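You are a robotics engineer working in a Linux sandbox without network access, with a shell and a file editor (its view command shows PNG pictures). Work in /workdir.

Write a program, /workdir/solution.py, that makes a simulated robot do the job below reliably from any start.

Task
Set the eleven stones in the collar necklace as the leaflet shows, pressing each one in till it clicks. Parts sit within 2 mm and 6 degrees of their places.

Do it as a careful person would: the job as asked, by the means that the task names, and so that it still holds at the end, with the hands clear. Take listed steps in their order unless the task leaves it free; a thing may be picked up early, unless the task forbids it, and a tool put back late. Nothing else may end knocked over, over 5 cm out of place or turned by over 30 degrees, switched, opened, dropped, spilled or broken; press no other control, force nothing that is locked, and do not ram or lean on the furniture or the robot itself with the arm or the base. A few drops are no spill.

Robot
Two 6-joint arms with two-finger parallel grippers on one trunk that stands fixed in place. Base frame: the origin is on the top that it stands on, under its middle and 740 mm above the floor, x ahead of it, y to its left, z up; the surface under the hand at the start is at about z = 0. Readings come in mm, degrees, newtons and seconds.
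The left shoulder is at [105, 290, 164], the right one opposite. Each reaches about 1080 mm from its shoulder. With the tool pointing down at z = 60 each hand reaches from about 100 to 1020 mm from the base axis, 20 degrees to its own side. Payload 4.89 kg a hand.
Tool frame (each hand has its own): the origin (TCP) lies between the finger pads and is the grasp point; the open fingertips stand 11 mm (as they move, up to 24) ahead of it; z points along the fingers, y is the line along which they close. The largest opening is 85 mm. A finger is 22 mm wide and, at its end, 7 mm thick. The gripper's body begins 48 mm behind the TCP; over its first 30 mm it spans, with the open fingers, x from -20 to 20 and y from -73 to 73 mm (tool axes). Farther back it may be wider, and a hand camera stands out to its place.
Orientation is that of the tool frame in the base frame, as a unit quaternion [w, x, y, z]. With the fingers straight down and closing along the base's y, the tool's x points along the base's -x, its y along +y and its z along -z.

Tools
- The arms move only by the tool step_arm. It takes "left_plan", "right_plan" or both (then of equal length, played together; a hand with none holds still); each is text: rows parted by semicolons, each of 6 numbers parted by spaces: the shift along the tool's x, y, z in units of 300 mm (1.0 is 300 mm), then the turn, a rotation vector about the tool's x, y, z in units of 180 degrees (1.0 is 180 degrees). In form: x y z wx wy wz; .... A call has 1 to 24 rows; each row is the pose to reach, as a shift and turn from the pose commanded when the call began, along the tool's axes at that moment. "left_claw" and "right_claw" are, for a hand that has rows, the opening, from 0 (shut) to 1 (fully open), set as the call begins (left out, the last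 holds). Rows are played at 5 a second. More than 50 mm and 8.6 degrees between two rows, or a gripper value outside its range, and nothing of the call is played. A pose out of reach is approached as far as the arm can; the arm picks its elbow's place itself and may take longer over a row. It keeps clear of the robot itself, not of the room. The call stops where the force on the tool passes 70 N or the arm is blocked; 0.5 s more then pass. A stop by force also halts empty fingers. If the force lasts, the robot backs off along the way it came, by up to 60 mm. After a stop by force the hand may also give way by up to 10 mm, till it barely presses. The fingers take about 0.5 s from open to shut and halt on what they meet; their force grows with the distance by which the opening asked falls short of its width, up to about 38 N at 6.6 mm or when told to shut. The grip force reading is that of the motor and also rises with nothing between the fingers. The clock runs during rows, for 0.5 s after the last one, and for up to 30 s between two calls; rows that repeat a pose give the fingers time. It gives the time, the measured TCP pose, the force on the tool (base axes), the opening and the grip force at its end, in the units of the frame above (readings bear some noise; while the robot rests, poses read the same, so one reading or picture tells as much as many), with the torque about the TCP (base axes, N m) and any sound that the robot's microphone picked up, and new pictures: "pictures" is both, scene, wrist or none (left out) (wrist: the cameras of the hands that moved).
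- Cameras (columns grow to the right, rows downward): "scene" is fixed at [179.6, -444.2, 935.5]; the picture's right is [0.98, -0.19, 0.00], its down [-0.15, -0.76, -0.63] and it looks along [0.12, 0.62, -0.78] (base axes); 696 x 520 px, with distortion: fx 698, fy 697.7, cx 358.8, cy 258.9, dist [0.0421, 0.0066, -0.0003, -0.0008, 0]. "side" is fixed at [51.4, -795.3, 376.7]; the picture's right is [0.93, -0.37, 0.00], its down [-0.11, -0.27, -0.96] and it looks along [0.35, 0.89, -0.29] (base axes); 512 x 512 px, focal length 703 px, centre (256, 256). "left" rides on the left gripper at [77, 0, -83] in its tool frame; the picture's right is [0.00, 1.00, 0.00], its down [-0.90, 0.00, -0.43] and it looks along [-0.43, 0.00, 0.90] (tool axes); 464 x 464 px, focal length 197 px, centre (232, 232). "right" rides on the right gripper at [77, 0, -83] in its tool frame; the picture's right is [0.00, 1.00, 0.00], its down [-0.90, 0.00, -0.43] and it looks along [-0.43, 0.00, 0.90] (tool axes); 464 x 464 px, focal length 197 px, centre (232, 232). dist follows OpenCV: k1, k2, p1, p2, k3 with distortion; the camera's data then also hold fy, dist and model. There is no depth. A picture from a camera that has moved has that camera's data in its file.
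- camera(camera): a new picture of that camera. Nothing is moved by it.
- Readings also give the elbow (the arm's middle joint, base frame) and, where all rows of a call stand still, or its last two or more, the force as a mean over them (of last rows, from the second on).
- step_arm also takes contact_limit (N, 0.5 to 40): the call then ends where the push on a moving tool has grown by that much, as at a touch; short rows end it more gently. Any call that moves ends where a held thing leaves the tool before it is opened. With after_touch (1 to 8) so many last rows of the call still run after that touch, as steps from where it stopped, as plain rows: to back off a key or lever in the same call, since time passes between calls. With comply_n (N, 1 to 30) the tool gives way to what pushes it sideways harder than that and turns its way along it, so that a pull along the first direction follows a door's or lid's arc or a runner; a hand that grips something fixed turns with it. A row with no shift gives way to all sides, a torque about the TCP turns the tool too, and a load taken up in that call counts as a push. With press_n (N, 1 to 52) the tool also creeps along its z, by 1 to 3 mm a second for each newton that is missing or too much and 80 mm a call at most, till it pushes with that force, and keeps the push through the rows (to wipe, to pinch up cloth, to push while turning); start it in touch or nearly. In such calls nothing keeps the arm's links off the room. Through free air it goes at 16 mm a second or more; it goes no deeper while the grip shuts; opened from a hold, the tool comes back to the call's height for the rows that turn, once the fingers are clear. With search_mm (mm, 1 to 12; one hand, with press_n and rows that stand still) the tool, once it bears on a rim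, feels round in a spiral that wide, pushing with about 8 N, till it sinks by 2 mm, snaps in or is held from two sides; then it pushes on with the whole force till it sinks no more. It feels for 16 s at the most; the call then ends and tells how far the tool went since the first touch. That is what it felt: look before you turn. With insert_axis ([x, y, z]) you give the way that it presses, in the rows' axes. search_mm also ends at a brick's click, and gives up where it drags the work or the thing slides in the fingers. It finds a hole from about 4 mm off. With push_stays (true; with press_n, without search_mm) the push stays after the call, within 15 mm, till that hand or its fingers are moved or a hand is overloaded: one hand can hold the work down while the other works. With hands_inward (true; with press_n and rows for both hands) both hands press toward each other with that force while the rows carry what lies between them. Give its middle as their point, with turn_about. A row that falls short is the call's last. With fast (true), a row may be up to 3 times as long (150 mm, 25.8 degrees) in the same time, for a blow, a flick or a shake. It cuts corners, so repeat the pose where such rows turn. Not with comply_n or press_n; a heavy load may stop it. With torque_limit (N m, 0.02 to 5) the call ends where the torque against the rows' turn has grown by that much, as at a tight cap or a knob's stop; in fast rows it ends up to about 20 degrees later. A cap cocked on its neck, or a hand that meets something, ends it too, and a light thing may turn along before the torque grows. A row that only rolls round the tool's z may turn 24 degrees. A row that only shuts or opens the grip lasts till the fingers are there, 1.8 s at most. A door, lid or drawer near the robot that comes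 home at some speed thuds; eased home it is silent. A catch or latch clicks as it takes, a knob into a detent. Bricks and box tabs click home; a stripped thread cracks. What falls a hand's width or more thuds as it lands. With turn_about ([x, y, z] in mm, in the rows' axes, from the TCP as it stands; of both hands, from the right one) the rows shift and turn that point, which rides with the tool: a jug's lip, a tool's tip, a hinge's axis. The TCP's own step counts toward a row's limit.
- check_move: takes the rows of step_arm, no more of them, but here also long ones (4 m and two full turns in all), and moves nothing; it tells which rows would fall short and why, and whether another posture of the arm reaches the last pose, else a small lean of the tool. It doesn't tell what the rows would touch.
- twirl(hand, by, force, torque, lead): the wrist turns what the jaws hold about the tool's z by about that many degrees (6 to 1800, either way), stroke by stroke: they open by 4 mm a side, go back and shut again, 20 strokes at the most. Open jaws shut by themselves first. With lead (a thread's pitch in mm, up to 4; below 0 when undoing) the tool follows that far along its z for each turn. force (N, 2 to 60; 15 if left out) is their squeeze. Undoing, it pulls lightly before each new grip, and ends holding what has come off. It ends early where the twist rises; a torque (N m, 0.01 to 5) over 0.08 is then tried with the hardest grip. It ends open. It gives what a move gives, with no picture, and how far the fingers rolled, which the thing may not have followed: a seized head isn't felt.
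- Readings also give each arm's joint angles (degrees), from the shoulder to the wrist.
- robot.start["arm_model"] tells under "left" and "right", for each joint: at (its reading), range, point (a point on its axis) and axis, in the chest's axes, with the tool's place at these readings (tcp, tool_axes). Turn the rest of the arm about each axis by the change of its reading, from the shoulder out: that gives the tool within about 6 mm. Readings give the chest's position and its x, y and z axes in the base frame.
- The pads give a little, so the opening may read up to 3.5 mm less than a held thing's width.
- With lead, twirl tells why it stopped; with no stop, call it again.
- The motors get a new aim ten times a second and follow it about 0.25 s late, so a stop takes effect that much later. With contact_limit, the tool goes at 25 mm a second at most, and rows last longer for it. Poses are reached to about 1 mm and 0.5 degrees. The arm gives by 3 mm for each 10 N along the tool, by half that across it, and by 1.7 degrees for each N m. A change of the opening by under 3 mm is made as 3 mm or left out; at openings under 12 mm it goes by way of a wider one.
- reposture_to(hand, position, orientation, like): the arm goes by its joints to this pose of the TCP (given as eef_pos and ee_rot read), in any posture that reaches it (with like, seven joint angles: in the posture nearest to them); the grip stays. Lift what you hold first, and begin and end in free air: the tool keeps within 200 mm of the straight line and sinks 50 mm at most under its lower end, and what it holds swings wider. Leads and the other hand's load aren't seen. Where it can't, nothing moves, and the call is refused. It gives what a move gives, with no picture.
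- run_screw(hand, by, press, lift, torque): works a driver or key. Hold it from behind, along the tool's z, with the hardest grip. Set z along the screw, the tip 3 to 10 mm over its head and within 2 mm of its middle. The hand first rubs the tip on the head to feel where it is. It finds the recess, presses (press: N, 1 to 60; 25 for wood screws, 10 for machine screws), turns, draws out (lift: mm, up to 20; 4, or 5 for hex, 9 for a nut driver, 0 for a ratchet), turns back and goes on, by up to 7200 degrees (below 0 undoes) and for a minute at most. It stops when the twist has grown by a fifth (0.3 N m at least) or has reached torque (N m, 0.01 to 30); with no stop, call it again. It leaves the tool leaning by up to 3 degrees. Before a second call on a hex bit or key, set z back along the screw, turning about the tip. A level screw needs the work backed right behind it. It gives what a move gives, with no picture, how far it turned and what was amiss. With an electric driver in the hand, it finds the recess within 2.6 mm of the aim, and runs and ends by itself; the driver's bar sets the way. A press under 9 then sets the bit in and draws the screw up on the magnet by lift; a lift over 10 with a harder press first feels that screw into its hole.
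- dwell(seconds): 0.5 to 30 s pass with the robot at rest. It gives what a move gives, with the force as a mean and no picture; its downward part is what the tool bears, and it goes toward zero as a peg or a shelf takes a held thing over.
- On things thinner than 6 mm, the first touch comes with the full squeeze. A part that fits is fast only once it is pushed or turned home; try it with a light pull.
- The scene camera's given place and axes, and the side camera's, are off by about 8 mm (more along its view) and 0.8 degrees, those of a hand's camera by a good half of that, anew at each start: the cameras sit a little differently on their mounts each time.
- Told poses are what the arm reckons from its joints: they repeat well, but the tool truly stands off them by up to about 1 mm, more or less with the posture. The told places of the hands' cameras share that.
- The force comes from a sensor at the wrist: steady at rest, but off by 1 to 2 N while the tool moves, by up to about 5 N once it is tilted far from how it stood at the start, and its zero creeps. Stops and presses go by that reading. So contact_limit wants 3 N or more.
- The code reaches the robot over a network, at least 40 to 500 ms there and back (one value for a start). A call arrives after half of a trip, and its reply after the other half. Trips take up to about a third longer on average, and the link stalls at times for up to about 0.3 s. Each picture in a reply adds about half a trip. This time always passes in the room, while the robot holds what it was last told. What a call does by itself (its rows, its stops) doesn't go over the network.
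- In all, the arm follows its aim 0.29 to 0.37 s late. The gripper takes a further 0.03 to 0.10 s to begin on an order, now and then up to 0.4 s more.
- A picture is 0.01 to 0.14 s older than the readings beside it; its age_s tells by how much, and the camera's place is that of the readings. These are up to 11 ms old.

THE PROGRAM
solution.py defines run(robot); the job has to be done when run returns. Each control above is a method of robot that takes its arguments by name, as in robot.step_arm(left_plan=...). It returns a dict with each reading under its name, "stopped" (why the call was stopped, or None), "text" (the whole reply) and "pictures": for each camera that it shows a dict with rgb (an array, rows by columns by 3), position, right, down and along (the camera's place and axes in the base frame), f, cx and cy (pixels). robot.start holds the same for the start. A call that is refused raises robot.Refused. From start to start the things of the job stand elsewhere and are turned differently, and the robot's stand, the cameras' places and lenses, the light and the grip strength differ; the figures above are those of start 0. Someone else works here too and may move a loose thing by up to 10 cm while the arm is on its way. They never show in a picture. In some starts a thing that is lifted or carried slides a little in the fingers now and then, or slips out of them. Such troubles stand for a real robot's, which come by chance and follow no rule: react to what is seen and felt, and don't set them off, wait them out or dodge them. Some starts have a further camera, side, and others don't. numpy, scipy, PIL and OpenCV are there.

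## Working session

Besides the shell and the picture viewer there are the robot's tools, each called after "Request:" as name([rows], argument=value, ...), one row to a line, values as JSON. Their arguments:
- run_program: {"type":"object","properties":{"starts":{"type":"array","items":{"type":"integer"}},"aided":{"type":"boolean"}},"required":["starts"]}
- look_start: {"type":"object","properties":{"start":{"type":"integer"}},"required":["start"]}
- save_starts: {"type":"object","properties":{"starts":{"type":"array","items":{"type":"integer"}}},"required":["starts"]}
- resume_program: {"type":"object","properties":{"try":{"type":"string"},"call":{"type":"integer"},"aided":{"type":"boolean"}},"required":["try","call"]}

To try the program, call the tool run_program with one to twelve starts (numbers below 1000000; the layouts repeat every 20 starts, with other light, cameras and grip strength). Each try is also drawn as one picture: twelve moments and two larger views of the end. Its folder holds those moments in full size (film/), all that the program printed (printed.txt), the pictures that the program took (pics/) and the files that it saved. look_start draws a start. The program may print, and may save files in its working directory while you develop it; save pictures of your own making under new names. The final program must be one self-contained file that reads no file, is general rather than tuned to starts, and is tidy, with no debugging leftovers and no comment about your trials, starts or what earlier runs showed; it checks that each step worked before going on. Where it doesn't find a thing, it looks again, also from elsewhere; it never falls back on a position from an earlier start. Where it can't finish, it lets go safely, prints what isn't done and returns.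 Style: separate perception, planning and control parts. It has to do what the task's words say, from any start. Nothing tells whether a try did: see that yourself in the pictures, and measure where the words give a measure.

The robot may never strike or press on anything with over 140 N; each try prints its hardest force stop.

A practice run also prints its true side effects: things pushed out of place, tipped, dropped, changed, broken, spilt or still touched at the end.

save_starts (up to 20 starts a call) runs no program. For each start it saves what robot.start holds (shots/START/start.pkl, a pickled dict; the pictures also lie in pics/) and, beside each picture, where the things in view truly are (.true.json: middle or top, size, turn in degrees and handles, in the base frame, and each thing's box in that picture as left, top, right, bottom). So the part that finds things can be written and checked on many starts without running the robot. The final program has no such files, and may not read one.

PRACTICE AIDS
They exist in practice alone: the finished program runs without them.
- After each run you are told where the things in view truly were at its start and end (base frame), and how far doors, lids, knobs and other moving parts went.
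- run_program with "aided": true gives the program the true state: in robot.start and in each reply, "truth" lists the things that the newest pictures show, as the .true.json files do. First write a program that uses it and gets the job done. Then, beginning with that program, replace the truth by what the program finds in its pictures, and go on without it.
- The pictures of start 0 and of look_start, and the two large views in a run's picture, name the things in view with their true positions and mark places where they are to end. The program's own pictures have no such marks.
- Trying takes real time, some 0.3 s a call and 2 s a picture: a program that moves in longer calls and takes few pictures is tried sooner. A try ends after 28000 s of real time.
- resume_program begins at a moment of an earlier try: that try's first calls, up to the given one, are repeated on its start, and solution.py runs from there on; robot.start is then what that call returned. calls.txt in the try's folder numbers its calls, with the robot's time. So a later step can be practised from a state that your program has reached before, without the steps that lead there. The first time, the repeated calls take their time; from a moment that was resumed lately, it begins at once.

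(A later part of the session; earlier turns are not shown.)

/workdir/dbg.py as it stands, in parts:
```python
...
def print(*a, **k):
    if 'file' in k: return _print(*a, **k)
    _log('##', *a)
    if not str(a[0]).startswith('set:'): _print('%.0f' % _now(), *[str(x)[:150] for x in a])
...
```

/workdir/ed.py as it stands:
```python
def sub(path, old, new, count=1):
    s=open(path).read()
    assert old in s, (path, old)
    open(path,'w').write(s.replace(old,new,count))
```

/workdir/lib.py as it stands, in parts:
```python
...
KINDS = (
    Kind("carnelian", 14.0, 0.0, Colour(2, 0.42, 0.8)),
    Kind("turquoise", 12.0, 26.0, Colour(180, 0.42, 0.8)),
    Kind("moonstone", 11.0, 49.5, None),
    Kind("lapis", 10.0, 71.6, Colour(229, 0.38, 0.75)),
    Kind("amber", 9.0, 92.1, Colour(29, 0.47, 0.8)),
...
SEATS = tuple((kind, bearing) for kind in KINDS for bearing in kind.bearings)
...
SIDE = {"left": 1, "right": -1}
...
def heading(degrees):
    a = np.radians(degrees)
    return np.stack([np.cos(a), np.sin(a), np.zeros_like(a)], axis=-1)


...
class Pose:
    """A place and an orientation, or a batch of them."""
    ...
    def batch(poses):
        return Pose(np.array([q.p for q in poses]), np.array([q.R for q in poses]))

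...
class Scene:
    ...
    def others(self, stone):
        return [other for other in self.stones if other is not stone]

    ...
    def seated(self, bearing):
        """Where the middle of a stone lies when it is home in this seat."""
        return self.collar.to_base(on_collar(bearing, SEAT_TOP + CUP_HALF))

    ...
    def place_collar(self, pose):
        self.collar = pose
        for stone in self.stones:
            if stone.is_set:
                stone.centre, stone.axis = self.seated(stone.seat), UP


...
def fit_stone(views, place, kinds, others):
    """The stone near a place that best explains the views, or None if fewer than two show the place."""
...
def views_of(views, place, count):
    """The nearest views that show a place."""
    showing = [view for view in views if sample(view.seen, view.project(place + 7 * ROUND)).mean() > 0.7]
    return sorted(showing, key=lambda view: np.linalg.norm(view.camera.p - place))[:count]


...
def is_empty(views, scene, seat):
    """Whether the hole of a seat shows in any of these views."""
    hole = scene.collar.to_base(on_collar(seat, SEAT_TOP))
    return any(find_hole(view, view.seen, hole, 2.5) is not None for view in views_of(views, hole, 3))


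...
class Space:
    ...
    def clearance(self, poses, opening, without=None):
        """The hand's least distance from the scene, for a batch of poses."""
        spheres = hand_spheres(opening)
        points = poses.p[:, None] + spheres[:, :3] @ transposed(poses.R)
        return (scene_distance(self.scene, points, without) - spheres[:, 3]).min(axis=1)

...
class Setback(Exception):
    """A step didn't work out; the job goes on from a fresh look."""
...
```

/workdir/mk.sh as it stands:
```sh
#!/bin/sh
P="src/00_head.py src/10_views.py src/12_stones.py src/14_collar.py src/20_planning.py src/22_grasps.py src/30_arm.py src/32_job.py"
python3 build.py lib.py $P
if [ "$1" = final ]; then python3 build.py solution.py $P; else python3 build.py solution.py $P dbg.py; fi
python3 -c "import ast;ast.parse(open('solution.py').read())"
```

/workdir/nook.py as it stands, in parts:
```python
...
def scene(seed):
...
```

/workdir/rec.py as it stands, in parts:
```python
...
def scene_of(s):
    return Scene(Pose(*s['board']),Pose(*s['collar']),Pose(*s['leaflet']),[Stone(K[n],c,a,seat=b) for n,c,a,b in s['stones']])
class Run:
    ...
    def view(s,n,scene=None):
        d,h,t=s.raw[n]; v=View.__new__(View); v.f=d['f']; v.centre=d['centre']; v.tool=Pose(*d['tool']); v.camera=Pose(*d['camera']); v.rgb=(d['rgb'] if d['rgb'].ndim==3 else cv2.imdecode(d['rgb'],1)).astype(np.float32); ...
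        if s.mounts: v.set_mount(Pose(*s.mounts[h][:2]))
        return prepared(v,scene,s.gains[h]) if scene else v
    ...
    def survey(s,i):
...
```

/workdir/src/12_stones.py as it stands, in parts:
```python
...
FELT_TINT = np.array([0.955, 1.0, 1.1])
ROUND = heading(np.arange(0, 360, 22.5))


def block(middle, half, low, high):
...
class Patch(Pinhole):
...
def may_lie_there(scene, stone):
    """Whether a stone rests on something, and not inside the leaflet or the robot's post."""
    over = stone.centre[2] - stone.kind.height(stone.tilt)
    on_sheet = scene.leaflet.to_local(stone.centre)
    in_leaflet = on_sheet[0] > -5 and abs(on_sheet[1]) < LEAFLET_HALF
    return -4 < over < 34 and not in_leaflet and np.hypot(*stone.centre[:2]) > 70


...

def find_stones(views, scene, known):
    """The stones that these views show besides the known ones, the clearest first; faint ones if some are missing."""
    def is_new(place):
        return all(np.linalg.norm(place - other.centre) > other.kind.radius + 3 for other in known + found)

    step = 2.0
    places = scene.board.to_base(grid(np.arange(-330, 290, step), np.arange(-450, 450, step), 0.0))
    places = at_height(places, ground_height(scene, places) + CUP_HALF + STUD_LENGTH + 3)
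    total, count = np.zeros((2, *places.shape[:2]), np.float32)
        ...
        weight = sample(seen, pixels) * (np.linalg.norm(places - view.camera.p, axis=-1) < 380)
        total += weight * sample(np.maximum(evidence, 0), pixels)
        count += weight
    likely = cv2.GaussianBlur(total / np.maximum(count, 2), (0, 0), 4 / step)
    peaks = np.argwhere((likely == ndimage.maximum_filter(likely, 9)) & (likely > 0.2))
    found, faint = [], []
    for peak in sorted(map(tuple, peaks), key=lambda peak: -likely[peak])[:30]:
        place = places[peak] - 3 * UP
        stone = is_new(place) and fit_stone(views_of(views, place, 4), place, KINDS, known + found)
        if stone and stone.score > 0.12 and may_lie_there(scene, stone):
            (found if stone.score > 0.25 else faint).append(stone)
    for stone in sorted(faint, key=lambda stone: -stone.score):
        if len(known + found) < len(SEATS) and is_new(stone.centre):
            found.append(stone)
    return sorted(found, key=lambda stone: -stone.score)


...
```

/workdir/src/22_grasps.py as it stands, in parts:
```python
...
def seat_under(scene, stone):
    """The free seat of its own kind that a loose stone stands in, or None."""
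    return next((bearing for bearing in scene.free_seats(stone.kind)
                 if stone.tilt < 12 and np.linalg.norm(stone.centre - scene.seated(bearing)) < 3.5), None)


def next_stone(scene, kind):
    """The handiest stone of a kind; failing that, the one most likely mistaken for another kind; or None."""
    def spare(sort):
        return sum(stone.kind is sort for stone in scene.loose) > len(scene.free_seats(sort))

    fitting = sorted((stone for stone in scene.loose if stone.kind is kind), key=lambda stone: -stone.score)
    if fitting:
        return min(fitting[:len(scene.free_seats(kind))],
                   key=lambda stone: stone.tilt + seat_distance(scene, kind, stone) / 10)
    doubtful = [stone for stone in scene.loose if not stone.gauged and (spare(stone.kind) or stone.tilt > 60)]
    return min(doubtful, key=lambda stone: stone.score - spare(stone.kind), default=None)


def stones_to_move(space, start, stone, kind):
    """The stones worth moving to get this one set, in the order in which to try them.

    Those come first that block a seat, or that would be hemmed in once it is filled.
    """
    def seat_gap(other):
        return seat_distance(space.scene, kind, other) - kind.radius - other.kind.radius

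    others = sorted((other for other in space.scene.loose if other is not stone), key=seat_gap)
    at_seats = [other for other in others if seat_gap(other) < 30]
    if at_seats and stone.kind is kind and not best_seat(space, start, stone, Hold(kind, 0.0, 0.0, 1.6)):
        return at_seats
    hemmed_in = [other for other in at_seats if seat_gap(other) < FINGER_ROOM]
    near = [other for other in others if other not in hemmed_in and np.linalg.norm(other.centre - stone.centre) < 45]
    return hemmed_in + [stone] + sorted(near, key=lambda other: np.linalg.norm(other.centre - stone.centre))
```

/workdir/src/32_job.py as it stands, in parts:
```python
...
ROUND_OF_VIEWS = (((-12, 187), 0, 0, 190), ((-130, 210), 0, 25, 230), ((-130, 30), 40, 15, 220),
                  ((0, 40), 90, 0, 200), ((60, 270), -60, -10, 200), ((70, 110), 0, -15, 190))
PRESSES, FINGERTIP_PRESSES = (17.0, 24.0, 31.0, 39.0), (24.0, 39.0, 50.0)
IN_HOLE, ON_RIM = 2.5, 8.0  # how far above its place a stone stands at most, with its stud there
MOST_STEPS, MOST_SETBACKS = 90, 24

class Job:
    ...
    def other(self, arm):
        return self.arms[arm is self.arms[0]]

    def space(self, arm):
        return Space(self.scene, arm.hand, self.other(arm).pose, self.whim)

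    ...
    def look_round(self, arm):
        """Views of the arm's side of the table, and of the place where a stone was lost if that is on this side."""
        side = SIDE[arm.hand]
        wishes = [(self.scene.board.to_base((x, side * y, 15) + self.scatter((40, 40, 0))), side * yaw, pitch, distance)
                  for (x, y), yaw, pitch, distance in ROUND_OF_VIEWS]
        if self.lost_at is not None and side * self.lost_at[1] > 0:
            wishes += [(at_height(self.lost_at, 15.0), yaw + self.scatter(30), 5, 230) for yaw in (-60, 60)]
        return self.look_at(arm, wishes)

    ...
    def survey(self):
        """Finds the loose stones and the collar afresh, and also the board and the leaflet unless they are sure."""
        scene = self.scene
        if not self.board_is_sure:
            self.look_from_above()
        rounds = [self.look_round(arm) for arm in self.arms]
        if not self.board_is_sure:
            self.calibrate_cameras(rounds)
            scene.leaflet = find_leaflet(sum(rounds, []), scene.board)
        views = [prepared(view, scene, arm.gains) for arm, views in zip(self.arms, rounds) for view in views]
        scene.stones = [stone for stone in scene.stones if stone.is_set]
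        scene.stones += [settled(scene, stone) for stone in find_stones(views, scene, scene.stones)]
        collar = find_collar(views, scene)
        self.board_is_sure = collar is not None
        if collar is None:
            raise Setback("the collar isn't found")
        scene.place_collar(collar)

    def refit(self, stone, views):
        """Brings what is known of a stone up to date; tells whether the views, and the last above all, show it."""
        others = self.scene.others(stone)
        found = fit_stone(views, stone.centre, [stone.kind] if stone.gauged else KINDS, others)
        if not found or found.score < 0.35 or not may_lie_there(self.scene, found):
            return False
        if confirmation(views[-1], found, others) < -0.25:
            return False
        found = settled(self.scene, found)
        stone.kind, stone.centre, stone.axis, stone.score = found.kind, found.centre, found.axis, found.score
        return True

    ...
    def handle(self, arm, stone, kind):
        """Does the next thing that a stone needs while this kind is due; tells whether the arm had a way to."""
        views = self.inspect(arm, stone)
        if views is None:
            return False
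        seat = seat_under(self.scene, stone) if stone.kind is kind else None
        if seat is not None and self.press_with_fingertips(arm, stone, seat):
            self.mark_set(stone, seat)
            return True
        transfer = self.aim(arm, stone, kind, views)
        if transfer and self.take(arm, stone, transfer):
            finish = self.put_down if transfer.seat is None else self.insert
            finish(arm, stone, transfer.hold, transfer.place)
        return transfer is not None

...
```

View /workdir/tmp/cov.png

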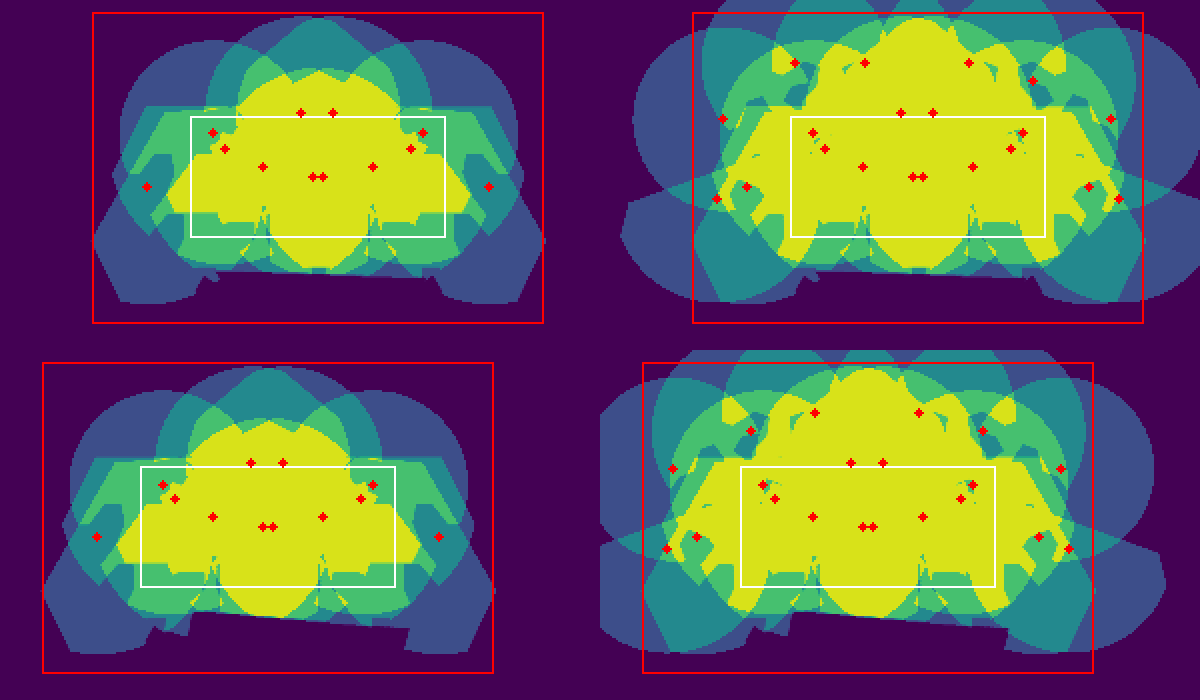

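```bash
cd /workdir && python3 - <<'E'
from ed import sub
sub('src/32_job.py','''                  ((0, 40), 90, 0, 200), ((60, 270), -60, -10, 200), ((70, 110), 0, -15, 190))
''','''                  ((0, 40), 90, 0, 200), ((60, 270), -60, -10, 200), ((70, 110), 0, -15, 190))
FARTHER_VIEWS = (((130, 370), -20, -10, 230), ((-120, 390), -60, 15, 230), ((-270, 260), -20, 25, 230),
                 ((-270, 90), 20, 25, 230))
''')
sub('src/32_job.py','''        """Views of the arm's side of the table, and of the place where a stone was lost if that is on this side."""
        side = SIDE[arm.hand]
''','''        """Views of the arm's side of the table; more of them where a stone was lost, or while one is missing."""
        side, is_short = SIDE[arm.hand], self.setbacks > 0 and len(self.scene.stones) < len(SEATS)
''')
sub('src/32_job.py','''for (x, y), yaw, pitch, distance in ROUND_OF_VIEWS]''','''for (x, y), yaw, pitch, distance in ROUND_OF_VIEWS + (FARTHER_VIEWS if is_short else ())]''')
E
./mk.sh; awk 'length>120' src/*.py; awk '$2>565 && $2<580' runs/024_start4/calls.txt; head -3 runs/024_start4/calls.txt
```

```text
239 565.8 s step_arm
240 567.3 s step_arm
241 569.5 s step_arm
242 570.6 s step_arm
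243 572.3 s step_arm
244 573.7 s step_arm
245 575.2 s step_arm
246 577.0 s step_arm
247 578.9 s step_arm
1 1.4 s step_arm
2 3.1 s step_arm
3 5.1 s step_arm
```

Request:
resume_program(try="024_start4", call=244, aided=true)

```text
start 4: the program crashed; ended at 574 s after 0 calls; force stops 0; side effects: none; picture: runs/026_start4/film.png
truly, at the start (base frame, mm): carnelian stone middle [292.0, 317.0, 9.0], turned -162.0 degrees; turquoise stone middle [193.0, -69.0, 9.0], turned 169.0 degrees; turquoise stone middle [219.0, 189.0, 9.0], turned 109.0 degrees; moonstone stone middle [473.0, 263.0, 20.0], turned -55.0 degrees; moonstone stone middle [198.0, -225.0, 8.0], turned 66.0 degrees; lapis stone middle [430.0, -275.0, 8.0], turned -9.0 degrees; lapis stone middle [244.0, 44.0, 20.0], turned 72.0 degrees; amber stone middle [250.0, 241.0, 20.0], turned -43.0 degrees; amber stone middle [387.0, 150.0, 20.0], turned 141.0 degrees; jade stone middle [364.0, -258.0, 8.0], turned 39.0 degrees; jade stone middle [433.0, -88.0, 20.0], turned -174.0 degrees; collar necklace leaflet middle [618.0, 37.0, 133.0], turned -92.0 degrees; setting board middle [355.0, 35.0, 10.0], turned -90.0 degrees; collar necklace middle [357.0, 35.0, 16.0], turned -90.0 degrees
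truly, at the end (base frame, mm): carnelian stone middle [290.0, 34.0, 23.0], turned 158.0 degrees; turquoise stone middle [297.0, 68.0, 23.0], turned -135.0 degrees; turquoise stone middle [298.0, 0.0, 23.0], turned 39.0 degrees; moonstone stone middle [317.0, 93.0, 23.0], turned -146.0 degrees; moonstone stone middle [317.0, -25.0, 23.0], turned 156.0 degrees; lapis stone middle [342.0, 108.0, 22.0], turned 69.0 degrees; lapis stone middle [97.0, -186.0, 10.0], turned -107.0 degrees; amber stone middle [249.0, 242.0, 20.0], turned -43.0 degrees; amber stone middle [387.0, 150.0, 20.0], turned 141.0 degrees; jade stone middle [364.0, -258.0, 8.0], turned 39.0 degrees; jade stone middle [433.0, -88.0, 20.0], turned -175.0 degrees; collar necklace middle [358.0, 34.0, 16.0], turned -90.0 degrees; setting board middle [355.0, 35.0, 10.0], turned -90.0 degrees; collar necklace leaflet middle [618.0, 37.0, 133.0], turned -92.0 degrees
ob.work()
    ~~~~~~~~^^
  File "solution.py", line 1866, in work
    self.free_hand(arm)
    ~~~~~~~~~~~~~~^^^^^
  File "solution.py", line 1856, in free_hand
    elif self.space(arm).clearance(Pose.batch([arm.pose]), arm.width)[0] < 10:
         ~~~~~~~~~~~~~~~~~~~~~~~~~^^^^^^^^^^^^^^^^^^^^^^^^^^^^^^^^^^^
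  File "solution.py", line 1025, in clearance
    return (scene_distance(self.scene, points, without) - spheres[:, 3]).min(axis=1)
            ~~~~~~~~~~~~~~^^^^^^^^^^^^^^^^^^^^^^^^^^^^^
  File "solution.py", line 922, in scene_distance
    distance = np.minimum(board_distance(scene, points), leaflet_distance(scene, points))
                          ~~~~~~~~~~~~~~^^^^^^^^^^^^^^^
  File "solution.py", line 900, in board_distance
    local, z = scene.board.to_local(points), points[..., 2]
               ^^^^^^^^^^^^^^^^^^^^
AttributeError: 'NoneType' object has no attribute 'to_local'

Traceback (most recent call last):
  File "solution.py", line 1970, in run
    _print('t %.0f calls %d views %d turns %d cpu %.0f' % (_now(), _J['calls'], len(_VIEWS), _J.get('turns', 0), _tm.process_time()))
                                                                   ~~^^^^^^^^^
KeyError: 'calls'
```

```bash
cd /workdir && python3 - <<'E'
from ed import sub
sub('src/32_job.py','''        elif self.space(arm).clearance(Pose.batch([arm.pose]), arm.width)[0] < 10:''','''        elif self.scene.board is None or self.space(arm).clearance(Pose.batch([arm.pose]), arm.width)[0] < 10:''')
E
./mk.sh; awk 'length>120' src/*.py
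```

```text
(no output)
```

Request:
resume_program(try="024_start4", call=244, aided=true)

```text
start 4: the program ran to its end; ended at 2148 s after 495 calls; force stops 0; side effects: none; picture: runs/027_start4/film.png
truly, at the start (base frame, mm): carnelian stone middle [292.0, 317.0, 9.0], turned -162.0 degrees; turquoise stone middle [193.0, -69.0, 9.0], turned 169.0 degrees; turquoise stone middle [219.0, 189.0, 9.0], turned 109.0 degrees; moonstone stone middle [473.0, 263.0, 20.0], turned -55.0 degrees; moonstone stone middle [198.0, -225.0, 8.0], turned 66.0 degrees; lapis stone middle [430.0, -275.0, 8.0], turned -9.0 degrees; lapis stone middle [244.0, 44.0, 20.0], turned 72.0 degrees; amber stone middle [250.0, 241.0, 20.0], turned -43.0 degrees; amber stone middle [387.0, 150.0, 20.0], turned 141.0 degrees; jade stone middle [364.0, -258.0, 8.0], turned 39.0 degrees; jade stone middle [433.0, -88.0, 20.0], turned -174.0 degrees; collar necklace leaflet middle [618.0, 37.0, 133.0], turned -92.0 degrees; setting board middle [355.0, 35.0, 10.0], turned -90.0 degrees; collar necklace middle [357.0, 35.0, 16.0], turned -90.0 degrees
truly, at the end (base frame, mm): carnelian stone middle [355.0, 18.0, 25.0], turned 124.0 degrees; turquoise stone middle [381.0, 43.0, 26.0], turned -169.0 degrees; turquoise stone middle [343.0, -14.0, 24.0], turned 5.0 degrees; moonstone stone middle [411.0, 53.0, 27.0], turned -179.0 degrees; moonstone stone middle [345.0, -46.0, 23.0], turned 122.0 degrees; lapis stone middle [440.0, 51.0, 28.0], turned 35.0 degrees; lapis stone middle [82.0, -234.0, 10.0], turned -107.0 degrees; amber stone middle [262.0, 190.0, 20.0], turned -45.0 degrees; amber stone middle [397.0, 94.0, 20.0], turned 139.0 degrees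; jade stone middle [360.0, -283.0, 8.0], turned 76.0 degrees; jade stone middle [435.0, -146.0, 20.0], turned -176.0 degrees; collar necklace leaflet middle [618.0, 37.0, 133.0], turned -92.0 degrees
641 the fingers met something on their way to the turquoise
725 the fingers met something on their way to the turquoise
823 a waiting place isn't free
887 the collar isn't found
950 the collar isn't found
1012 the collar isn't found
1077 the collar isn't found
1138 the collar isn't found
1203 the collar isn't found
1264 the collar isn't found
1326 the collar isn't found
1385 the collar isn't found
1445 the collar isn't found
1505 the collar isn't found
1566 the collar isn't found
1625 the collar isn't found
1688 the collar isn't found
1747 the collar isn't found
1813 the collar isn't found
1878 the collar isn't found
1942 the collar isn't found
2006 the collar isn't found
2070 the collar isn't found
2134 the collar isn't found
2148 not set: carnelian, turquoise, turquoise, moonstone, moonstone, lapis, lapis, amber, amber, jade, jade
t 2148 calls 495 views 410 turns 3 cpu 307
```

```bash
cd /workdir; awk '$1<900 || $1 ~ /^[a-z]/' runs/027_start4/log.txt | cut -c1-190 | head -75
```

```text
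 618.8 collar (array([ 0.7, -0.7,  0. ]), np.float64(0.4))
 618.8 survey 7s 14 [367.8  34.6   0. ] 
          ambe [386.7 150.1  21. ] t0 s1.13 
          ambe [249.5 241.5  20.6] t29 s0.92 
          carn [289.1  34.5  22.9] t10 s0.85 
          turq [296.8  68.   22.3] t10 s0.76 
          lapi [342.7 108.3  23.1] t3 s0.74 
          turq [297.8   0.5  22.8] t10 s0.66 
          jade [433.1 -87.6  21. ] t0 s0.62 
          jade [ 364.1 -257.6    9. ] t0 s0.44
 632.6 refit True turq [297.7  -0.2  22.9] t1 s0.89 [14, 15] TRUE turq [0.3 0.2 0.1] t0
 632.6 turn left 2.6s hold (0.0 0.0 3.0 0) gap 10 tilts 1 0 end 0 cost 1.1 seat None
 638.2 refit True turq [297.6  -0.2  23. ] t2 s0.86 [14, 15, 16] TRUE turq [0.4 0.2 0. ] t0
 640.7    #23 l lim 4.0  err [ 0.8 -0.1  6.3] z 52.3 F [-0.5, -0.3, 0.9] w 33.6  he force on the tool changed by as much as w 
 640.7 ## the fingers met something on their way to the turquoise
 703.2 collar (array([-0.,  0.,  0.]), np.float64(0.1))
 703.2 survey 7s 39 [367.8  34.6   0. ] 
          ambe [386.9 150.   21. ] t0 s1.06 
          ambe [249.3 241.3  20.2] t29 s1.06 
          turq [297.5  67.9  22.8] t7 s0.78 
          carn [289.6  33.2  23.4] t12 s0.77 
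          jade [433.  -87.7  21. ] t0 s0.76 
          lapi [342.7 108.2  23.5] t2 s0.70 
          turq [298.6   0.4  22.3] t10 s0.67 
          jade [ 364.2 -257.5    9. ] t0 s0.55 
          lapi [  82.1 -233.4   10.2] t91 s0.49
 717.5 refit True turq [297.6  -0.6  23.2] t2 s0.91 [39, 40] TRUE turq [ 0.4  0.6 -0.2] t0
 717.5 turn left 2.1s hold (0.0 0.0 3.0 0) gap 10 tilts 2 0 end 0 cost 0.7 seat None
 722.6 refit True turq [297.5  -0.6  23.1] t2 s0.90 [39, 40, 41] TRUE turq [ 0.5  0.6 -0.1] t0
 725.1    #52 l lim 4.0  err [0.4 0.3 6.3] z 52.4 F [-1.2, 0.1, 1.5] w 34.0  he force on the tool changed by as much as w 
 725.1 ## the fingers met something on their way to the turquoise
 789.8 collar (array([-0.2, -0.1,  0. ]), np.float64(0.1))
 789.8 survey 6s 64 [367.6  34.5   0. ] 
          ambe [386.6 150.1  22.2] t3 s1.14 
          ambe [249.3 241.4  20.3] t29 s1.03 
          carn [288.2  33.5  22.4] t20 s0.81 
          turq [297.   67.8  22.7] t11 s0.75 
          lapi [342.1 108.4  22.7] t2 s0.73 
          turq [298.5  -0.1  23.8] t2 s0.67 
          jade [433.  -87.7  21. ] t0 s0.66 
          lapi [  82.4 -233.3   10.1] t88 s0.47 
          jade [ 364.1 -257.3    9. ] t0 s0.46
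 803.1 refit True turq [297.1  68.   22.9] t1 s0.93 [64, 65] TRUE turq [-0.1 -0.   0.1] t0
 803.1 turn left 3.5s hold (0.0 0.0 2.0 0) gap 10 tilts 1 0 end 0 cost 1.3 seat None
 810.9 refit True turq [297.1  68.   23. ] t1 s0.90 [64, 65, 66] TRUE turq [-0.1 -0.   0. ] t0
 813.6    #81 l lim 4.0  err [-0.2 -0.4  0.2] z 47.2 F [-0.2, -1.0, 0.1] w 34.0   
 815.1    #82 l lim 4.0  err [-0.2 -0.2  0.1] z 45.1 F [0.0, -0.7, 0.0] w 34.0   
 816.3    #83 l lim None  err [-0.2  0.   0. ] z 45.1 F [-0.6, -0.4, 0.3] w 24.0   
 820.6 hold (0.0 0.0 2.0 0) 67 TRUE turq [ 8.   1.3 -1.1] t15
 821.7    #86 l lim 4.0  err [ 1.3  1.  29.9] z 76.1 F [-0.1, -0.7, -2.8] w 24.4  he force on the tool changed by as much as w 
 822.8 ## a waiting place isn't free
 824.0    #88 l lim 4.0  err [ 0.1  0.1 65. ] z 75.0 F [0.2, -1.1, -2.9] w 24.0  he force on the tool changed by as much as w 
 887.0 collar None
 887.0 ## the collar isn't found
```

View /workdir/runs/027_start4/film.png

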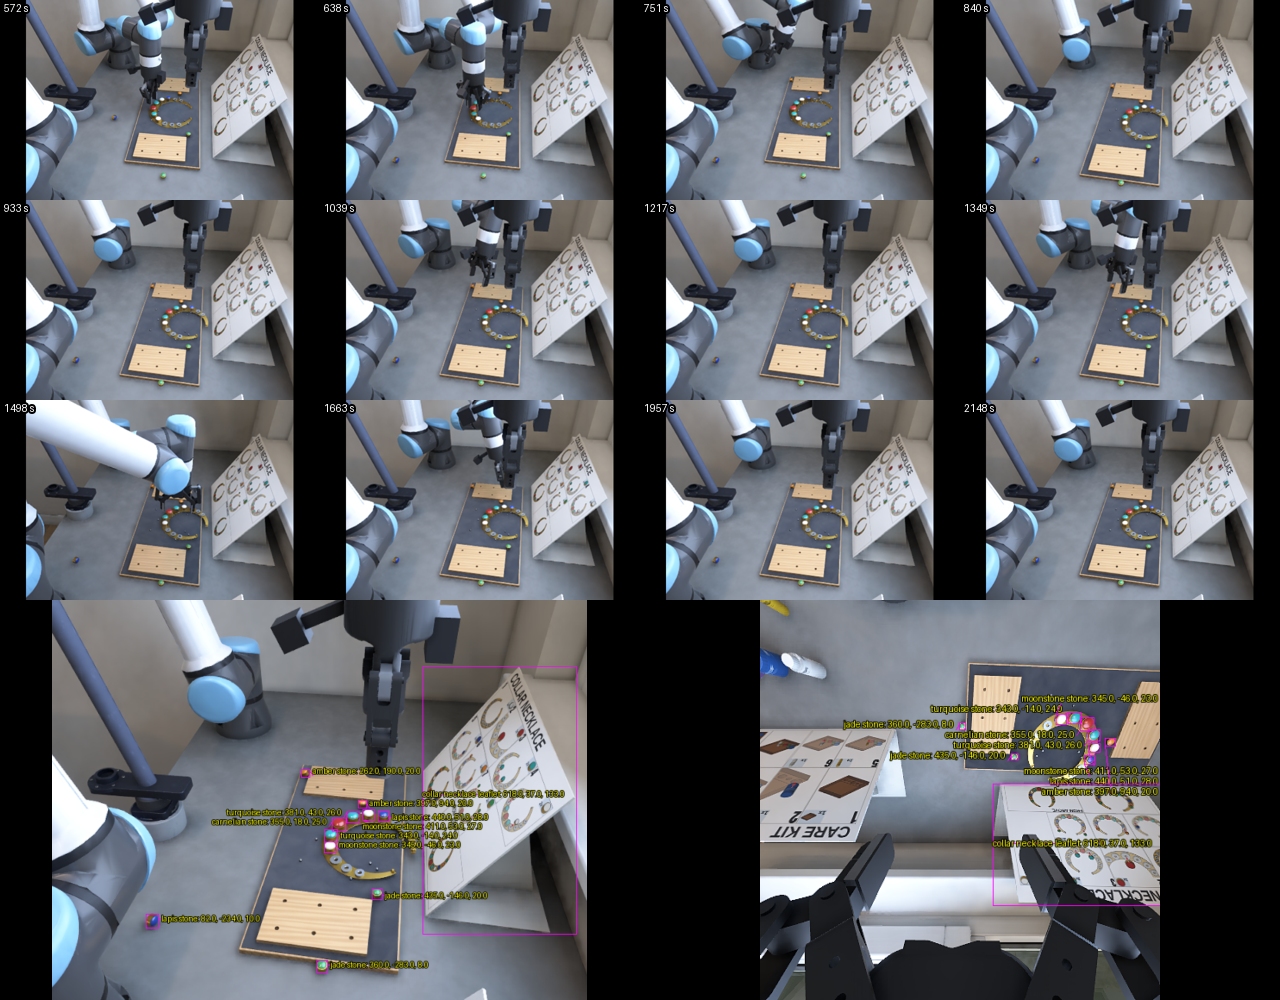

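```bash
cd /workdir && grep -h -B14 "fingertips True\|fingertips False" runs/0{15,17,21,22,24,25}*/log.txt | grep -E "refit|fingertips" | cut -c1-120 | awk '/refit/{l=$0} /fingertips/{print l, "->", $3}' | head -40; cat rec.py
```

```text
 438.6 refit True ambe [370.3  13.3  23.3] t2 s0.84 [62, 63]  -> True
import subprocess; subprocess.run('python3 build.py lib.py src/00_head.py src/10_views.py src/12_stones.py src/14_collar.py src/20_planning.py src/22_grasps.py src/30_arm.py src/32_job.py',shell=True,cwd='/workdir')
import lib; from lib import *
import pickle,glob,time
from mont import mont
from ds import lab
np.set_printoptions(precision=1,suppress=True,linewidth=200)
K={k.name:k for k in KINDS}
def scene_of(s):
    return Scene(Pose(*s['board']),Pose(*s['collar']),Pose(*s['leaflet']),[Stone(K[n],c,a,seat=b) for n,c,a,b in s['stones']])
class Run:
    def __init__(s,name):
        s.name=name; d=pickle.load(open(f'/workdir/runs/{name}/data.pkl','rb')); s.rec=d['rec']; s.raw=d['views']; s.mounts=d.get('mounts')
        s.gains={h:v['gains'] for v,h,t in s.raw if v['gains'] is not None}
        if s.mounts: s.gains={h:m[2] for h,m in s.mounts.items()}
    def view(s,n,scene=None):
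        d,h,t=s.raw[n]; v=View.__new__(View); v.f=d['f']; v.centre=d['centre']; v.tool=Pose(*d['tool']); v.camera=Pose(*d['camera']); v.rgb=(d['rgb'] if d['rgb'].ndim==3 else cv2.imdecode(d['rgb'],1)).astype(np.float32); v.opening=d['opening']; v.n=n; v.truth=t; v.hand=h
        if s.mounts: v.set_mount(Pose(*s.mounts[h][:2]))
        return prepared(v,scene,s.gains[h]) if scene else v
    def refit(s,last):
        r=[r for r in s.rec if r[0]=='refit' and r[2][-1]==last][0]; sc=scene_of(r[4]); return sc,sc.stones[r[3]],[s.view(n,sc) for n in r[2]]
    def survey(s,i):
        r=[r for r in s.rec if r[0]=='survey'][i]; sc=scene_of(r[2]); used=set()
        for q in s.rec:
            if q[0]=='refit': used|=set(q[2])
            if q[0]=='hold': used.add(q[1])
        ns=[]
        for n in range(r[1]-1,1,-1):
            if n in used or len(ns)>=14: break
            ns.append(n)
        return sc,[s.view(n,sc) for n in ns[::-1]]
def tile(w,st,others=(),z=2):
    p=Patch(w,st.centre,list(others)); im=p.rgb[24:104,24:104,::-1].astype(np.uint8); im=cv2.resize(im,None,fx=z,fy=z)
    ev=np.stack([(p.evidence[n]*p.seen)[24:104,24:104] for n in(st.kind.name,'gold','gold')],-1); ev=cv2.resize((ev*127+127).astype(np.uint8),None,fx=z,fy=z)
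    for o,c in zip(p.outlines(st.kind,st.centre[None],st.axis[None]),((0,0,255),(0,255,0))):
        cv2.polylines(ev,[np.round(((o[0]-24+.5)*z-.5)*8).astype(np.int32)],True,c,1,cv2.LINE_AA,3)
    return [im,lab(ev,'%.2f'%confirmation(w,st,list(others)))]
```

```bash
cd /workdir && cat > a17.py <<'E'
from rec import *
import collections
res=collections.defaultdict(list)
for name in sorted(glob.glob('runs/021_*')+glob.glob('runs/017_*')):
    R=Run(name.split('/')[1])
    refits=[r for r in R.rec if r[0]=='refit' and len(r[2])>=2]
    n=collections.Counter()
    for r in refits:
        sc=scene_of(r[4]); tgt=sc.stones[r[3]]
        for st in sc.stones:
            if st.is_set and np.linalg.norm(st.centre-tgt.centre)<90 and n[st.kind.name]<2:
                vs=[R.view(k,sc) for k in r[2]]
                f=fit_stone(vs,st.centre,[st.kind],sc.others(st))
                if f:
                    n[st.kind.name]+=1
                    res[st.kind.name].append((f.score,np.linalg.norm(f.centre-st.centre),f.tilt))
for k,v in res.items():
    v=np.array(v); print(k,len(v),'score pct',np.percentile(v[:,0],(0,10,50)).round(2).tolist(),'dist',np.percentile(v[:,1],(50,90,100)),'tilt',np.percentile(v[:,2],(50,90,100)))
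E
timeout 550 python3 a17.py
```

```text
carnelian 40 score pct [0.63, 0.71, 0.78] dist [1.  1.3 2.6] tilt [1.3 2.6 6.8]
turquoise 44 score pct [0.62, 0.64, 0.77] dist [0.8 1.6 1.9] tilt [1.4 4.4 7.2]
moonstone 43 score pct [0.28, 0.45, 0.56] dist [1.  1.7 3.3] tilt [ 1.9  6.6 18.2]
lapis 36 score pct [0.51, 0.56, 0.7] dist [1.2 2.3 3.6] tilt [ 4.1  8.9 13.3]
amber 25 score pct [0.64, 0.71, 0.76] dist [0.9 2.  4.4] tilt [ 4.4  8.  33.4]
jade 8 score pct [0.6, 0.6, 0.66] dist [1.  1.5 2.1] tilt [ 3.1  9.3 15.3]
```

```bash
cd /workdir && python3 - <<'E'
from ed import sub
sub('src/22_grasps.py','''def next_stone(scene, kind):''','''def unseated(scene):
    """The loose stones that don't stand in a seat of their own."""
    return [stone for stone in scene.loose if seat_under(scene, stone) is None]


def next_stone(scene, kind):''')
sub('src/22_grasps.py','''doubtful = [stone for stone in scene.loose if not''','''doubtful = [stone for stone in unseated(scene) if not''')
sub('src/22_grasps.py','''others = sorted((other for other in space.scene.loose if other''','''others = sorted((other for other in unseated(space.scene) if other''')
sub('src/32_job.py','''        seat = seat_under(self.scene, stone) if stone.kind is kind else None
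''','''        seat = seat_under(self.scene, stone)
        if seat is not None and stone.kind is not kind:
            return True  # it waits there for its turn
''')
E
./mk.sh; awk 'length>120' src/*.py; awk '$2>190 && $2<232' runs/024_start4/calls.txt | tail -8; awk '$1>215 && $1<240' runs/024_start4/log.txt | cut -c1-140
```

```text
90 218.6 s step_arm
91 220.9 s step_arm
92 221.9 s step_arm
93 224.4 s step_arm
94 226.7 s step_arm
95 228.0 s step_arm
96 229.4 s step_arm
97 231.7 s step_arm
 217.5 hold (-10.0 0.0 1.0 0) 40 TRUE turq [ 0.2 -0.2  0.8] t1
 217.5 collar (array([ 0.6, -0.1,  0. ]), np.float64(-0.2))
 220.9    #91 l lim 4.0  err [ 0.1  0.2 -0.3] z 51.8 F [-0.5, -0.7, 0.3] w 23.6   
 224.4    #93 l lim 4.0  err [ 0.1 -0.2  6.2] z 46.3 F [-0.8, -0.8, 1.0] w 23.6  the force on the tool changed by as much as  
 226.7    #94 l lim 17.0  err [-0.4  0.  10.1] z 45.1 F [-0.6, -1.1, -1.5] w 23.6 snap he force on the tool changed by as much as w 
 226.7 home True [-0.3 -0.2  0. ] tool axes [-0.  -0.3 -0. ]
 226.7 ## set: turquoise
 234.2 refit True moon [473.2 263.2  20.8] t0 s0.96 [41, 42] TRUE moon [-0.2 -0.2 -0.8] t0
 234.2 setting left 0.1s hold (0.0 0.0 1.6 0) gap 10 tilts 0 0 end 0 cost 0.3 seat 49.5
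 236.3 refit True moon [473.2 263.1  20.8] t0 s0.95 [41, 42, 43] TRUE moon [-0.2 -0.1 -0.8] t0
 239.0    #100 l lim 4.0  err [0.2 0.5 0.5] z 45.9 F [-0.4, -0.7, 0.5] w 32.0   
```

```bash
cd /workdir && cat > a18.py <<'E'
from rec import *
tot=0; rows=[]
for name in sorted(glob.glob('runs/021_*')+glob.glob('runs/017_*'))+['runs/027_start4']:
    R=Run(name.split('/')[1])
    for i in range(min(2,len([r for r in R.rec if r[0]=='survey']))):
        sc,vs=R.survey(i)
        for k,b in SEATS:
            p=sc.seated(b)
            if all(np.linalg.norm(p-o.centre)>o.kind.radius+3 for o in sc.stones):
                tot+=1
                if not is_empty(vs,sc,b):
                    f=fit_stone(views_of(vs,p,4),p,KINDS,sc.stones)
                    print(name[5:],i,k.name,b,f and (f.kind.name,round(float(f.score),2),(f.centre-p).round(1),round(f.tilt)))
print(tot)
E
timeout 570 python3 a18.py
```

```text
017_start110 0 carnelian 0.0 ('jade', -0.21, array([7.4, 5.7, 2.4]), 160)
017_start110 0 moonstone -49.5 ('jade', -0.18, array([-9.2,  3.6, -1.4]), 137)
017_start110 0 jade 111.1 ('moonstone', 0.18, array([-1.7,  0.8, -9.8]), 17)
017_start110 0 jade -111.1 ('moonstone', 0.06, array([-1.8, -0.9, -9.7]), 20)
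017_start111 0 carnelian 0.0 ('jade', -0.07, array([-6.7,  1.5, -6.7]), 168)
017_start111 0 turquoise 26.0 ('moonstone', -0.05, array([-3. , -9.1,  2.6]), 75)
017_start111 0 turquoise -26.0 ('moonstone', -0.14, array([-2.4,  1.1, -1.4]), 77)
017_start111 0 moonstone 49.5 ('moonstone', 0.3, array([ 0.4,  0.7, -4.8]), 22)
017_start111 0 moonstone -49.5 ('moonstone', 0.23, array([ 0.1, -0.4, -8.6]), 11)
017_start111 0 amber -92.1 ('amber', 0.13, array([ 7.2,  3.2, -6. ]), 132)
017_start111 0 jade 111.1 ('jade', 0.06, array([ 5.7, -3.2, -7.5]), 141)
017_start111 0 jade -111.1 ('jade', 0.12, array([-7.2,  0.3, -6.9]), 160)
017_start111 1 amber 92.1 ('jade', -0.18, array([-8.3, -0.6, -5.4]), 157)
017_start111 1 jade -111.1 ('jade', 0.07, array([-7.1, -0.2, -7. ]), 162)
017_start112 0 carnelian 0.0 ('moonstone', -0.09, array([-6.5,  1.5, -7.5]), 21)
017_start112 0 turquoise 26.0 ('moonstone', -0.12, array([ 2.5, -7.5, -6.1]), 34)
017_start112 0 turquoise -26.0 ('moonstone', -0.12, array([-4.5, -2.9, -8.4]), 22)
017_start112 0 lapis -71.6 ('moonstone', 0.2, array([ 0.2,  0.5, -9.9]), 5)
017_start112 0 jade -111.1 ('moonstone', 0.12, array([-2.1, -0.3, -9.3]), 22)
017_start113 0 carnelian 0.0 ('moonstone', -0.12, array([-5.5,  4.2, -7.2]), 12)
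017_start113 0 moonstone -49.5 ('moonstone', -0.01, array([ 6.7, -1.3, -7.3]), 38)
017_start114 0 carnelian 0.0 ('moonstone', -0.15, array([ 5.7, -7.8, -2.6]), 35)
017_start114 0 moonstone -49.5 ('moonstone', -0.03, array([ 6.2, -1.4, -7.7]), 37)
017_start114 0 lapis 71.6 ('jade', -0.09, array([ 9.2,  3.4, -1.9]), 150)
017_start114 0 amber 92.1 ('jade', 0.08, array([ 7.7,  0.8, -6.1]), 136)
017_start114 0 jade 111.1 ('jade', 0.23, array([-0.1, -0.3, -6.2]), 157)
017_start114 0 jade -111.1 ('moonstone', 0.15, array([ 2.5,  0.9, -5.9]), 25)
017_start115 0 jade 111.1 ('jade', 0.09, array([ 6.2, -3.3, -7. ]), 139)
017_start116 0 jade -111.1 ('moonstone', 0.19, array([-1.7, -0.3, -9.3]), 20)
017_start117 0 carnelian 0.0 ('jade', -0.17, array([-6.8,  2.5, -5.2]), 172)
017_start117 0 turquoise -26.0 ('moonstone', -0.23, array([-2.8,  2.5,  0.6]), 88)
017_start117 0 jade 111.1 ('moonstone', 0.13, array([ 2.2, -1.3, -5.8]), 23)
017_start118 0 jade -111.1 ('moonstone', 0.04, array([-2.6, -1.3, -9.4]), 24)
017_start119 0 carnelian 0.0 ('moonstone', -0.11, array([ 9.7, -2. , -0.6]), 111)
021_start120 0 carnelian 0.0 ('moonstone', -0.18, array([ 6.8,  6.4, -3.6]), 29)
021_start120 0 turquoise 26.0 ('moonstone', -0.1, array([ 8.3,  3.8, -3.8]), 43)
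021_start121 0 carnelian 0.0 ('moonstone', -0.11, array([ 6.9,  4.1, -5.9]), 23)
021_start121 0 turquoise -26.0 ('moonstone', -0.1, array([ 5.8, -0.3, -8.1]), 24)
021_start121 0 jade -111.1 ('moonstone', 0.1, array([-3.1, -1.3, -8.5]), 26)
021_start122 0 carnelian 0.0 ('moonstone', -0.23, array([-2. ,  9.8, -0.6]), 64)
021_start123 0 carnelian 0.0 ('jade', -0.11, array([-3.1,  9.4, -0.6]), 93)
021_start123 0 turquoise 26.0 ('jade', 0.01, array([-6.3, -6.9,  3.4]), 97)
021_start123 0 turquoise -26.0 ('moonstone', -0.18, array([ 5.7, -8.1,  0.9]), 90)
021_start123 0 moonstone -49.5 ('moonstone', 0.11, array([-0.4, -0.9, -6.5]), 15)
021_start124 0 lapis -71.6 ('moonstone', 0.22, array([-0.1,  0.4, -9.1]), 3)
021_start125 0 lapis 71.6 ('moonstone', 0.22, array([ 0.4, -0.5, -9.6]), 5)
021_start126 0 carnelian 0.0 ('moonstone', -0.22, array([-1.9,  9.5, -2.1]), 59)
021_start126 0 turquoise -26.0 ('moonstone', -0.13, array([ 2.4,  6.9, -6.8]), 33)
021_start126 0 jade 111.1 ('moonstone', 0.05, array([-2.9,  1.1, -8. ]), 21)
021_start127 0 carnelian 0.0 ('amber', -0.04, array([-5.2,  5.5, -3.6]), 20)
021_start127 0 turquoise 26.0 ('moonstone', -0.08, array([ 5.6,  0.9, -8.2]), 23)
021_start127 0 lapis 71.6 ('moonstone', 0.28, array([-0.2, -0.5, -9.4]), 2)
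021_start127 0 amber 92.1 ('jade', 0.05, array([ 8.2,  0.3, -5.6]), 137)
021_start127 0 jade 111.1 ('jade', 0.13, array([ 5.2, -3. , -8. ]), 150)
021_start127 0 jade -111.1 ('moonstone', 0.12, array([ 2.6,  1.5, -5.3]), 32)
021_start128 0 turquoise 26.0 ('moonstone', -0.23, array([-4.1,  9. ,  0.8]), 81)
021_start128 0 jade 111.1 ('moonstone', 0.2, array([-4.5,  1.3, -8.7]), 39)
021_start129 0 carnelian 0.0 ('moonstone', -0.11, array([-7.1, -2. , -6.7]), 19)
021_start129 0 turquoise 26.0 ('moonstone', -0.08, array([ 5.6,  1.5, -8.1]), 23)
021_start137 0 carnelian 0.0 ('moonstone', -0.2, array([ 5.7, -7.9, -2.2]), 25)
021_start137 0 turquoise 26.0 ('moonstone', -0.16, array([ 6.3,  1.2, -7.7]), 25)
021_start137 0 turquoise -26.0 ('moonstone', -0.14, array([ 2.3,  9.2, -3. ]), 28)
027_start4 0 moonstone 49.5 ('moonstone', 0.45, array([-0. ,  0.2, -1. ]), 3)
027_start4 0 moonstone -49.5 ('moonstone', 0.33, array([ 0.6,  0.4, -1.1]), 4)
027_start4 0 jade 111.1 ('jade', 0.16, array([ 6.1, -2.8, -7.4]), 142)
027_start4 1 moonstone 49.5 ('moonstone', 0.38, array([-0.3, -0.1, -0.7]), 4)
027_start4 1 moonstone -49.5 ('moonstone', 0.21, array([ 0.4,  0.3, -0.4]), 2)
307
```

```bash
cd /workdir && cat >> src/14_collar.py <<'E'


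def find_seated(views, scene):
    """Stones not yet known that stand in their own seats, where they hardly show against the metal."""
    found = []
    for kind, bearing in SEATS:
        place = scene.seated(bearing)
        stone = is_vacant(place, scene.stones) and fit_stone(views_of(views, place, 4), place, [kind], scene.stones)
        if stone and stone.score > FAINT and stone.tilt < 12 and np.linalg.norm(stone.centre - place) < 2.5:
            found.append(stone)
    return found
E
python3 - <<'E'
from ed import sub
f='src/12_stones.py'
sub(f,'''def find_stones(views, scene, known):''','''def is_vacant(place, stones):
    return all(np.linalg.norm(place - stone.centre) > stone.kind.radius + 3 for stone in stones)


def find_stones(views, scene, known):''')
sub(f,'''    def is_new(place):
        return all(np.linalg.norm(place - other.centre) > other.kind.radius + 3 for other in known + found)

''','')
sub(f,'''stone = is_new(place) and fit_stone(''','''stone = is_vacant(place, known + found) and fit_stone(''')
sub(f,'''if stone and stone.score > 0.12 and may_lie_there(scene, stone):
            (found if stone.score > 0.25 else faint)''','''if stone and stone.score > FAINT and may_lie_there(scene, stone):
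            (found if stone.score > CLEAR else faint)''')
sub(f,'''and is_new(stone.centre):''','''and is_vacant(stone.centre, known + found):''')
sub(f,'''ROUND = heading(np.arange(0, 360, 22.5))
''','''ROUND = heading(np.arange(0, 360, 22.5))
FAINT, CLEAR, CERTAIN = 0.12, 0.25, 0.35  # scores of a stone that was found
''')
f='src/32_job.py'
sub(f,'''found.score < 0.35''','''found.score < CERTAIN''')
sub(f,'''            raise Setback("the collar isn't found")
        scene.place_collar(collar)
''','''            raise Setback("the collar isn't found")
        scene.place_collar(collar)
        if len(scene.stones) < len(SEATS):
            scene.stones += find_seated(views, scene)
''')
E
./mk.sh; awk 'length>120' src/*.py
cat > a18.py <<'E'
from rec import *
for name in sorted(glob.glob('runs/021_*')+glob.glob('runs/017_*')+glob.glob('runs/015_*'))+['runs/027_start4']:
    R=Run(name.split('/')[1])
    for i in range(min(2,len([r for r in R.rec if r[0]=='survey']))):
        try: sc,vs=R.survey(i)
        except Exception as e: print(name,e); continue
        for f in find_seated(vs,sc): print(name[5:],i,f.kind.name,round(float(f.score),2),f.centre,round(f.tilt))
print('done')
E
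timeout 570 python3 a18.py
```

```text
027_start4 0 moonstone 0.45 [316.7  93.8  21.4] 3
027_start4 0 moonstone 0.33 [318.1 -24.8  21.3] 4
027_start4 1 moonstone 0.38 [316.2  93.4  21.7] 4
027_start4 1 moonstone 0.21 [318. -25.  22.] 2
done
```

Request:
resume_program(try="024_start4", call=244, aided=true)

```text
start 4: the program ran to its end; ended at 1155 s after 232 calls; force stops 0; side effects: none; picture: runs/028_start4/film.png
truly, at the start (base frame, mm): carnelian stone middle [292.0, 317.0, 9.0], turned -162.0 degrees; turquoise stone middle [193.0, -69.0, 9.0], turned 169.0 degrees; turquoise stone middle [219.0, 189.0, 9.0], turned 109.0 degrees; moonstone stone middle [473.0, 263.0, 20.0], turned -55.0 degrees; moonstone stone middle [198.0, -225.0, 8.0], turned 66.0 degrees; lapis stone middle [430.0, -275.0, 8.0], turned -9.0 degrees; lapis stone middle [244.0, 44.0, 20.0], turned 72.0 degrees; amber stone middle [250.0, 241.0, 20.0], turned -43.0 degrees; amber stone middle [387.0, 150.0, 20.0], turned 141.0 degrees; jade stone middle [364.0, -258.0, 8.0], turned 39.0 degrees; jade stone middle [433.0, -88.0, 20.0], turned -174.0 degrees; collar necklace leaflet middle [618.0, 37.0, 133.0], turned -92.0 degrees; setting board middle [355.0, 35.0, 10.0], turned -90.0 degrees; collar necklace middle [357.0, 35.0, 16.0], turned -90.0 degrees
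truly, at the end (base frame, mm): carnelian stone middle [290.0, 32.0, 23.0], turned 160.0 degrees; turquoise stone middle [297.0, 66.0, 23.0], turned -133.0 degrees; turquoise stone middle [299.0, -2.0, 23.0], turned 41.0 degrees; moonstone stone middle [315.0, 92.0, 23.0], turned -144.0 degrees; moonstone stone middle [319.0, -26.0, 23.0], turned 158.0 degrees; lapis stone middle [341.0, 108.0, 22.0], turned 71.0 degrees; lapis stone middle [346.0, -40.0, 22.0], turned -125.0 degrees; amber stone middle [373.0, -43.0, 22.0], turned -56.0 degrees; amber stone middle [368.0, 112.0, 22.0], turned -147.0 degrees; jade stone middle [394.0, 108.0, 22.0], turned 130.0 degrees; jade stone middle [398.0, -37.0, 22.0], turned 176.0 degrees; collar necklace leaflet middle [618.0, 37.0, 133.0], turned -92.0 degrees
781 the next lapis isn't found
1155 all eleven stones are set
t 1155 calls 232 views 87 turns 3 cpu 58
```

```bash
cd /workdir && ./mk.sh final && cp solution.py tmp/final_v3.py && rm -rf tmp/src_v3 && cp -r src tmp/src_v3 && wc -l solution.py && grep -n -i -E "open\(|pickle|truth|debug|trial|start [0-9]|import " solution.py; python3 -m pyflakes solution.py 2>&1 | head
```

```text
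1916 solution.py
10:from dataclasses import dataclass, field, replace
11:from functools import partial
12:from itertools import product
14:import cv2
15:import numpy as np
16:from scipy import ndimage, optimize
17:from scipy.spatial.transform import Rotation
python3.13: No module named pyflakes
```

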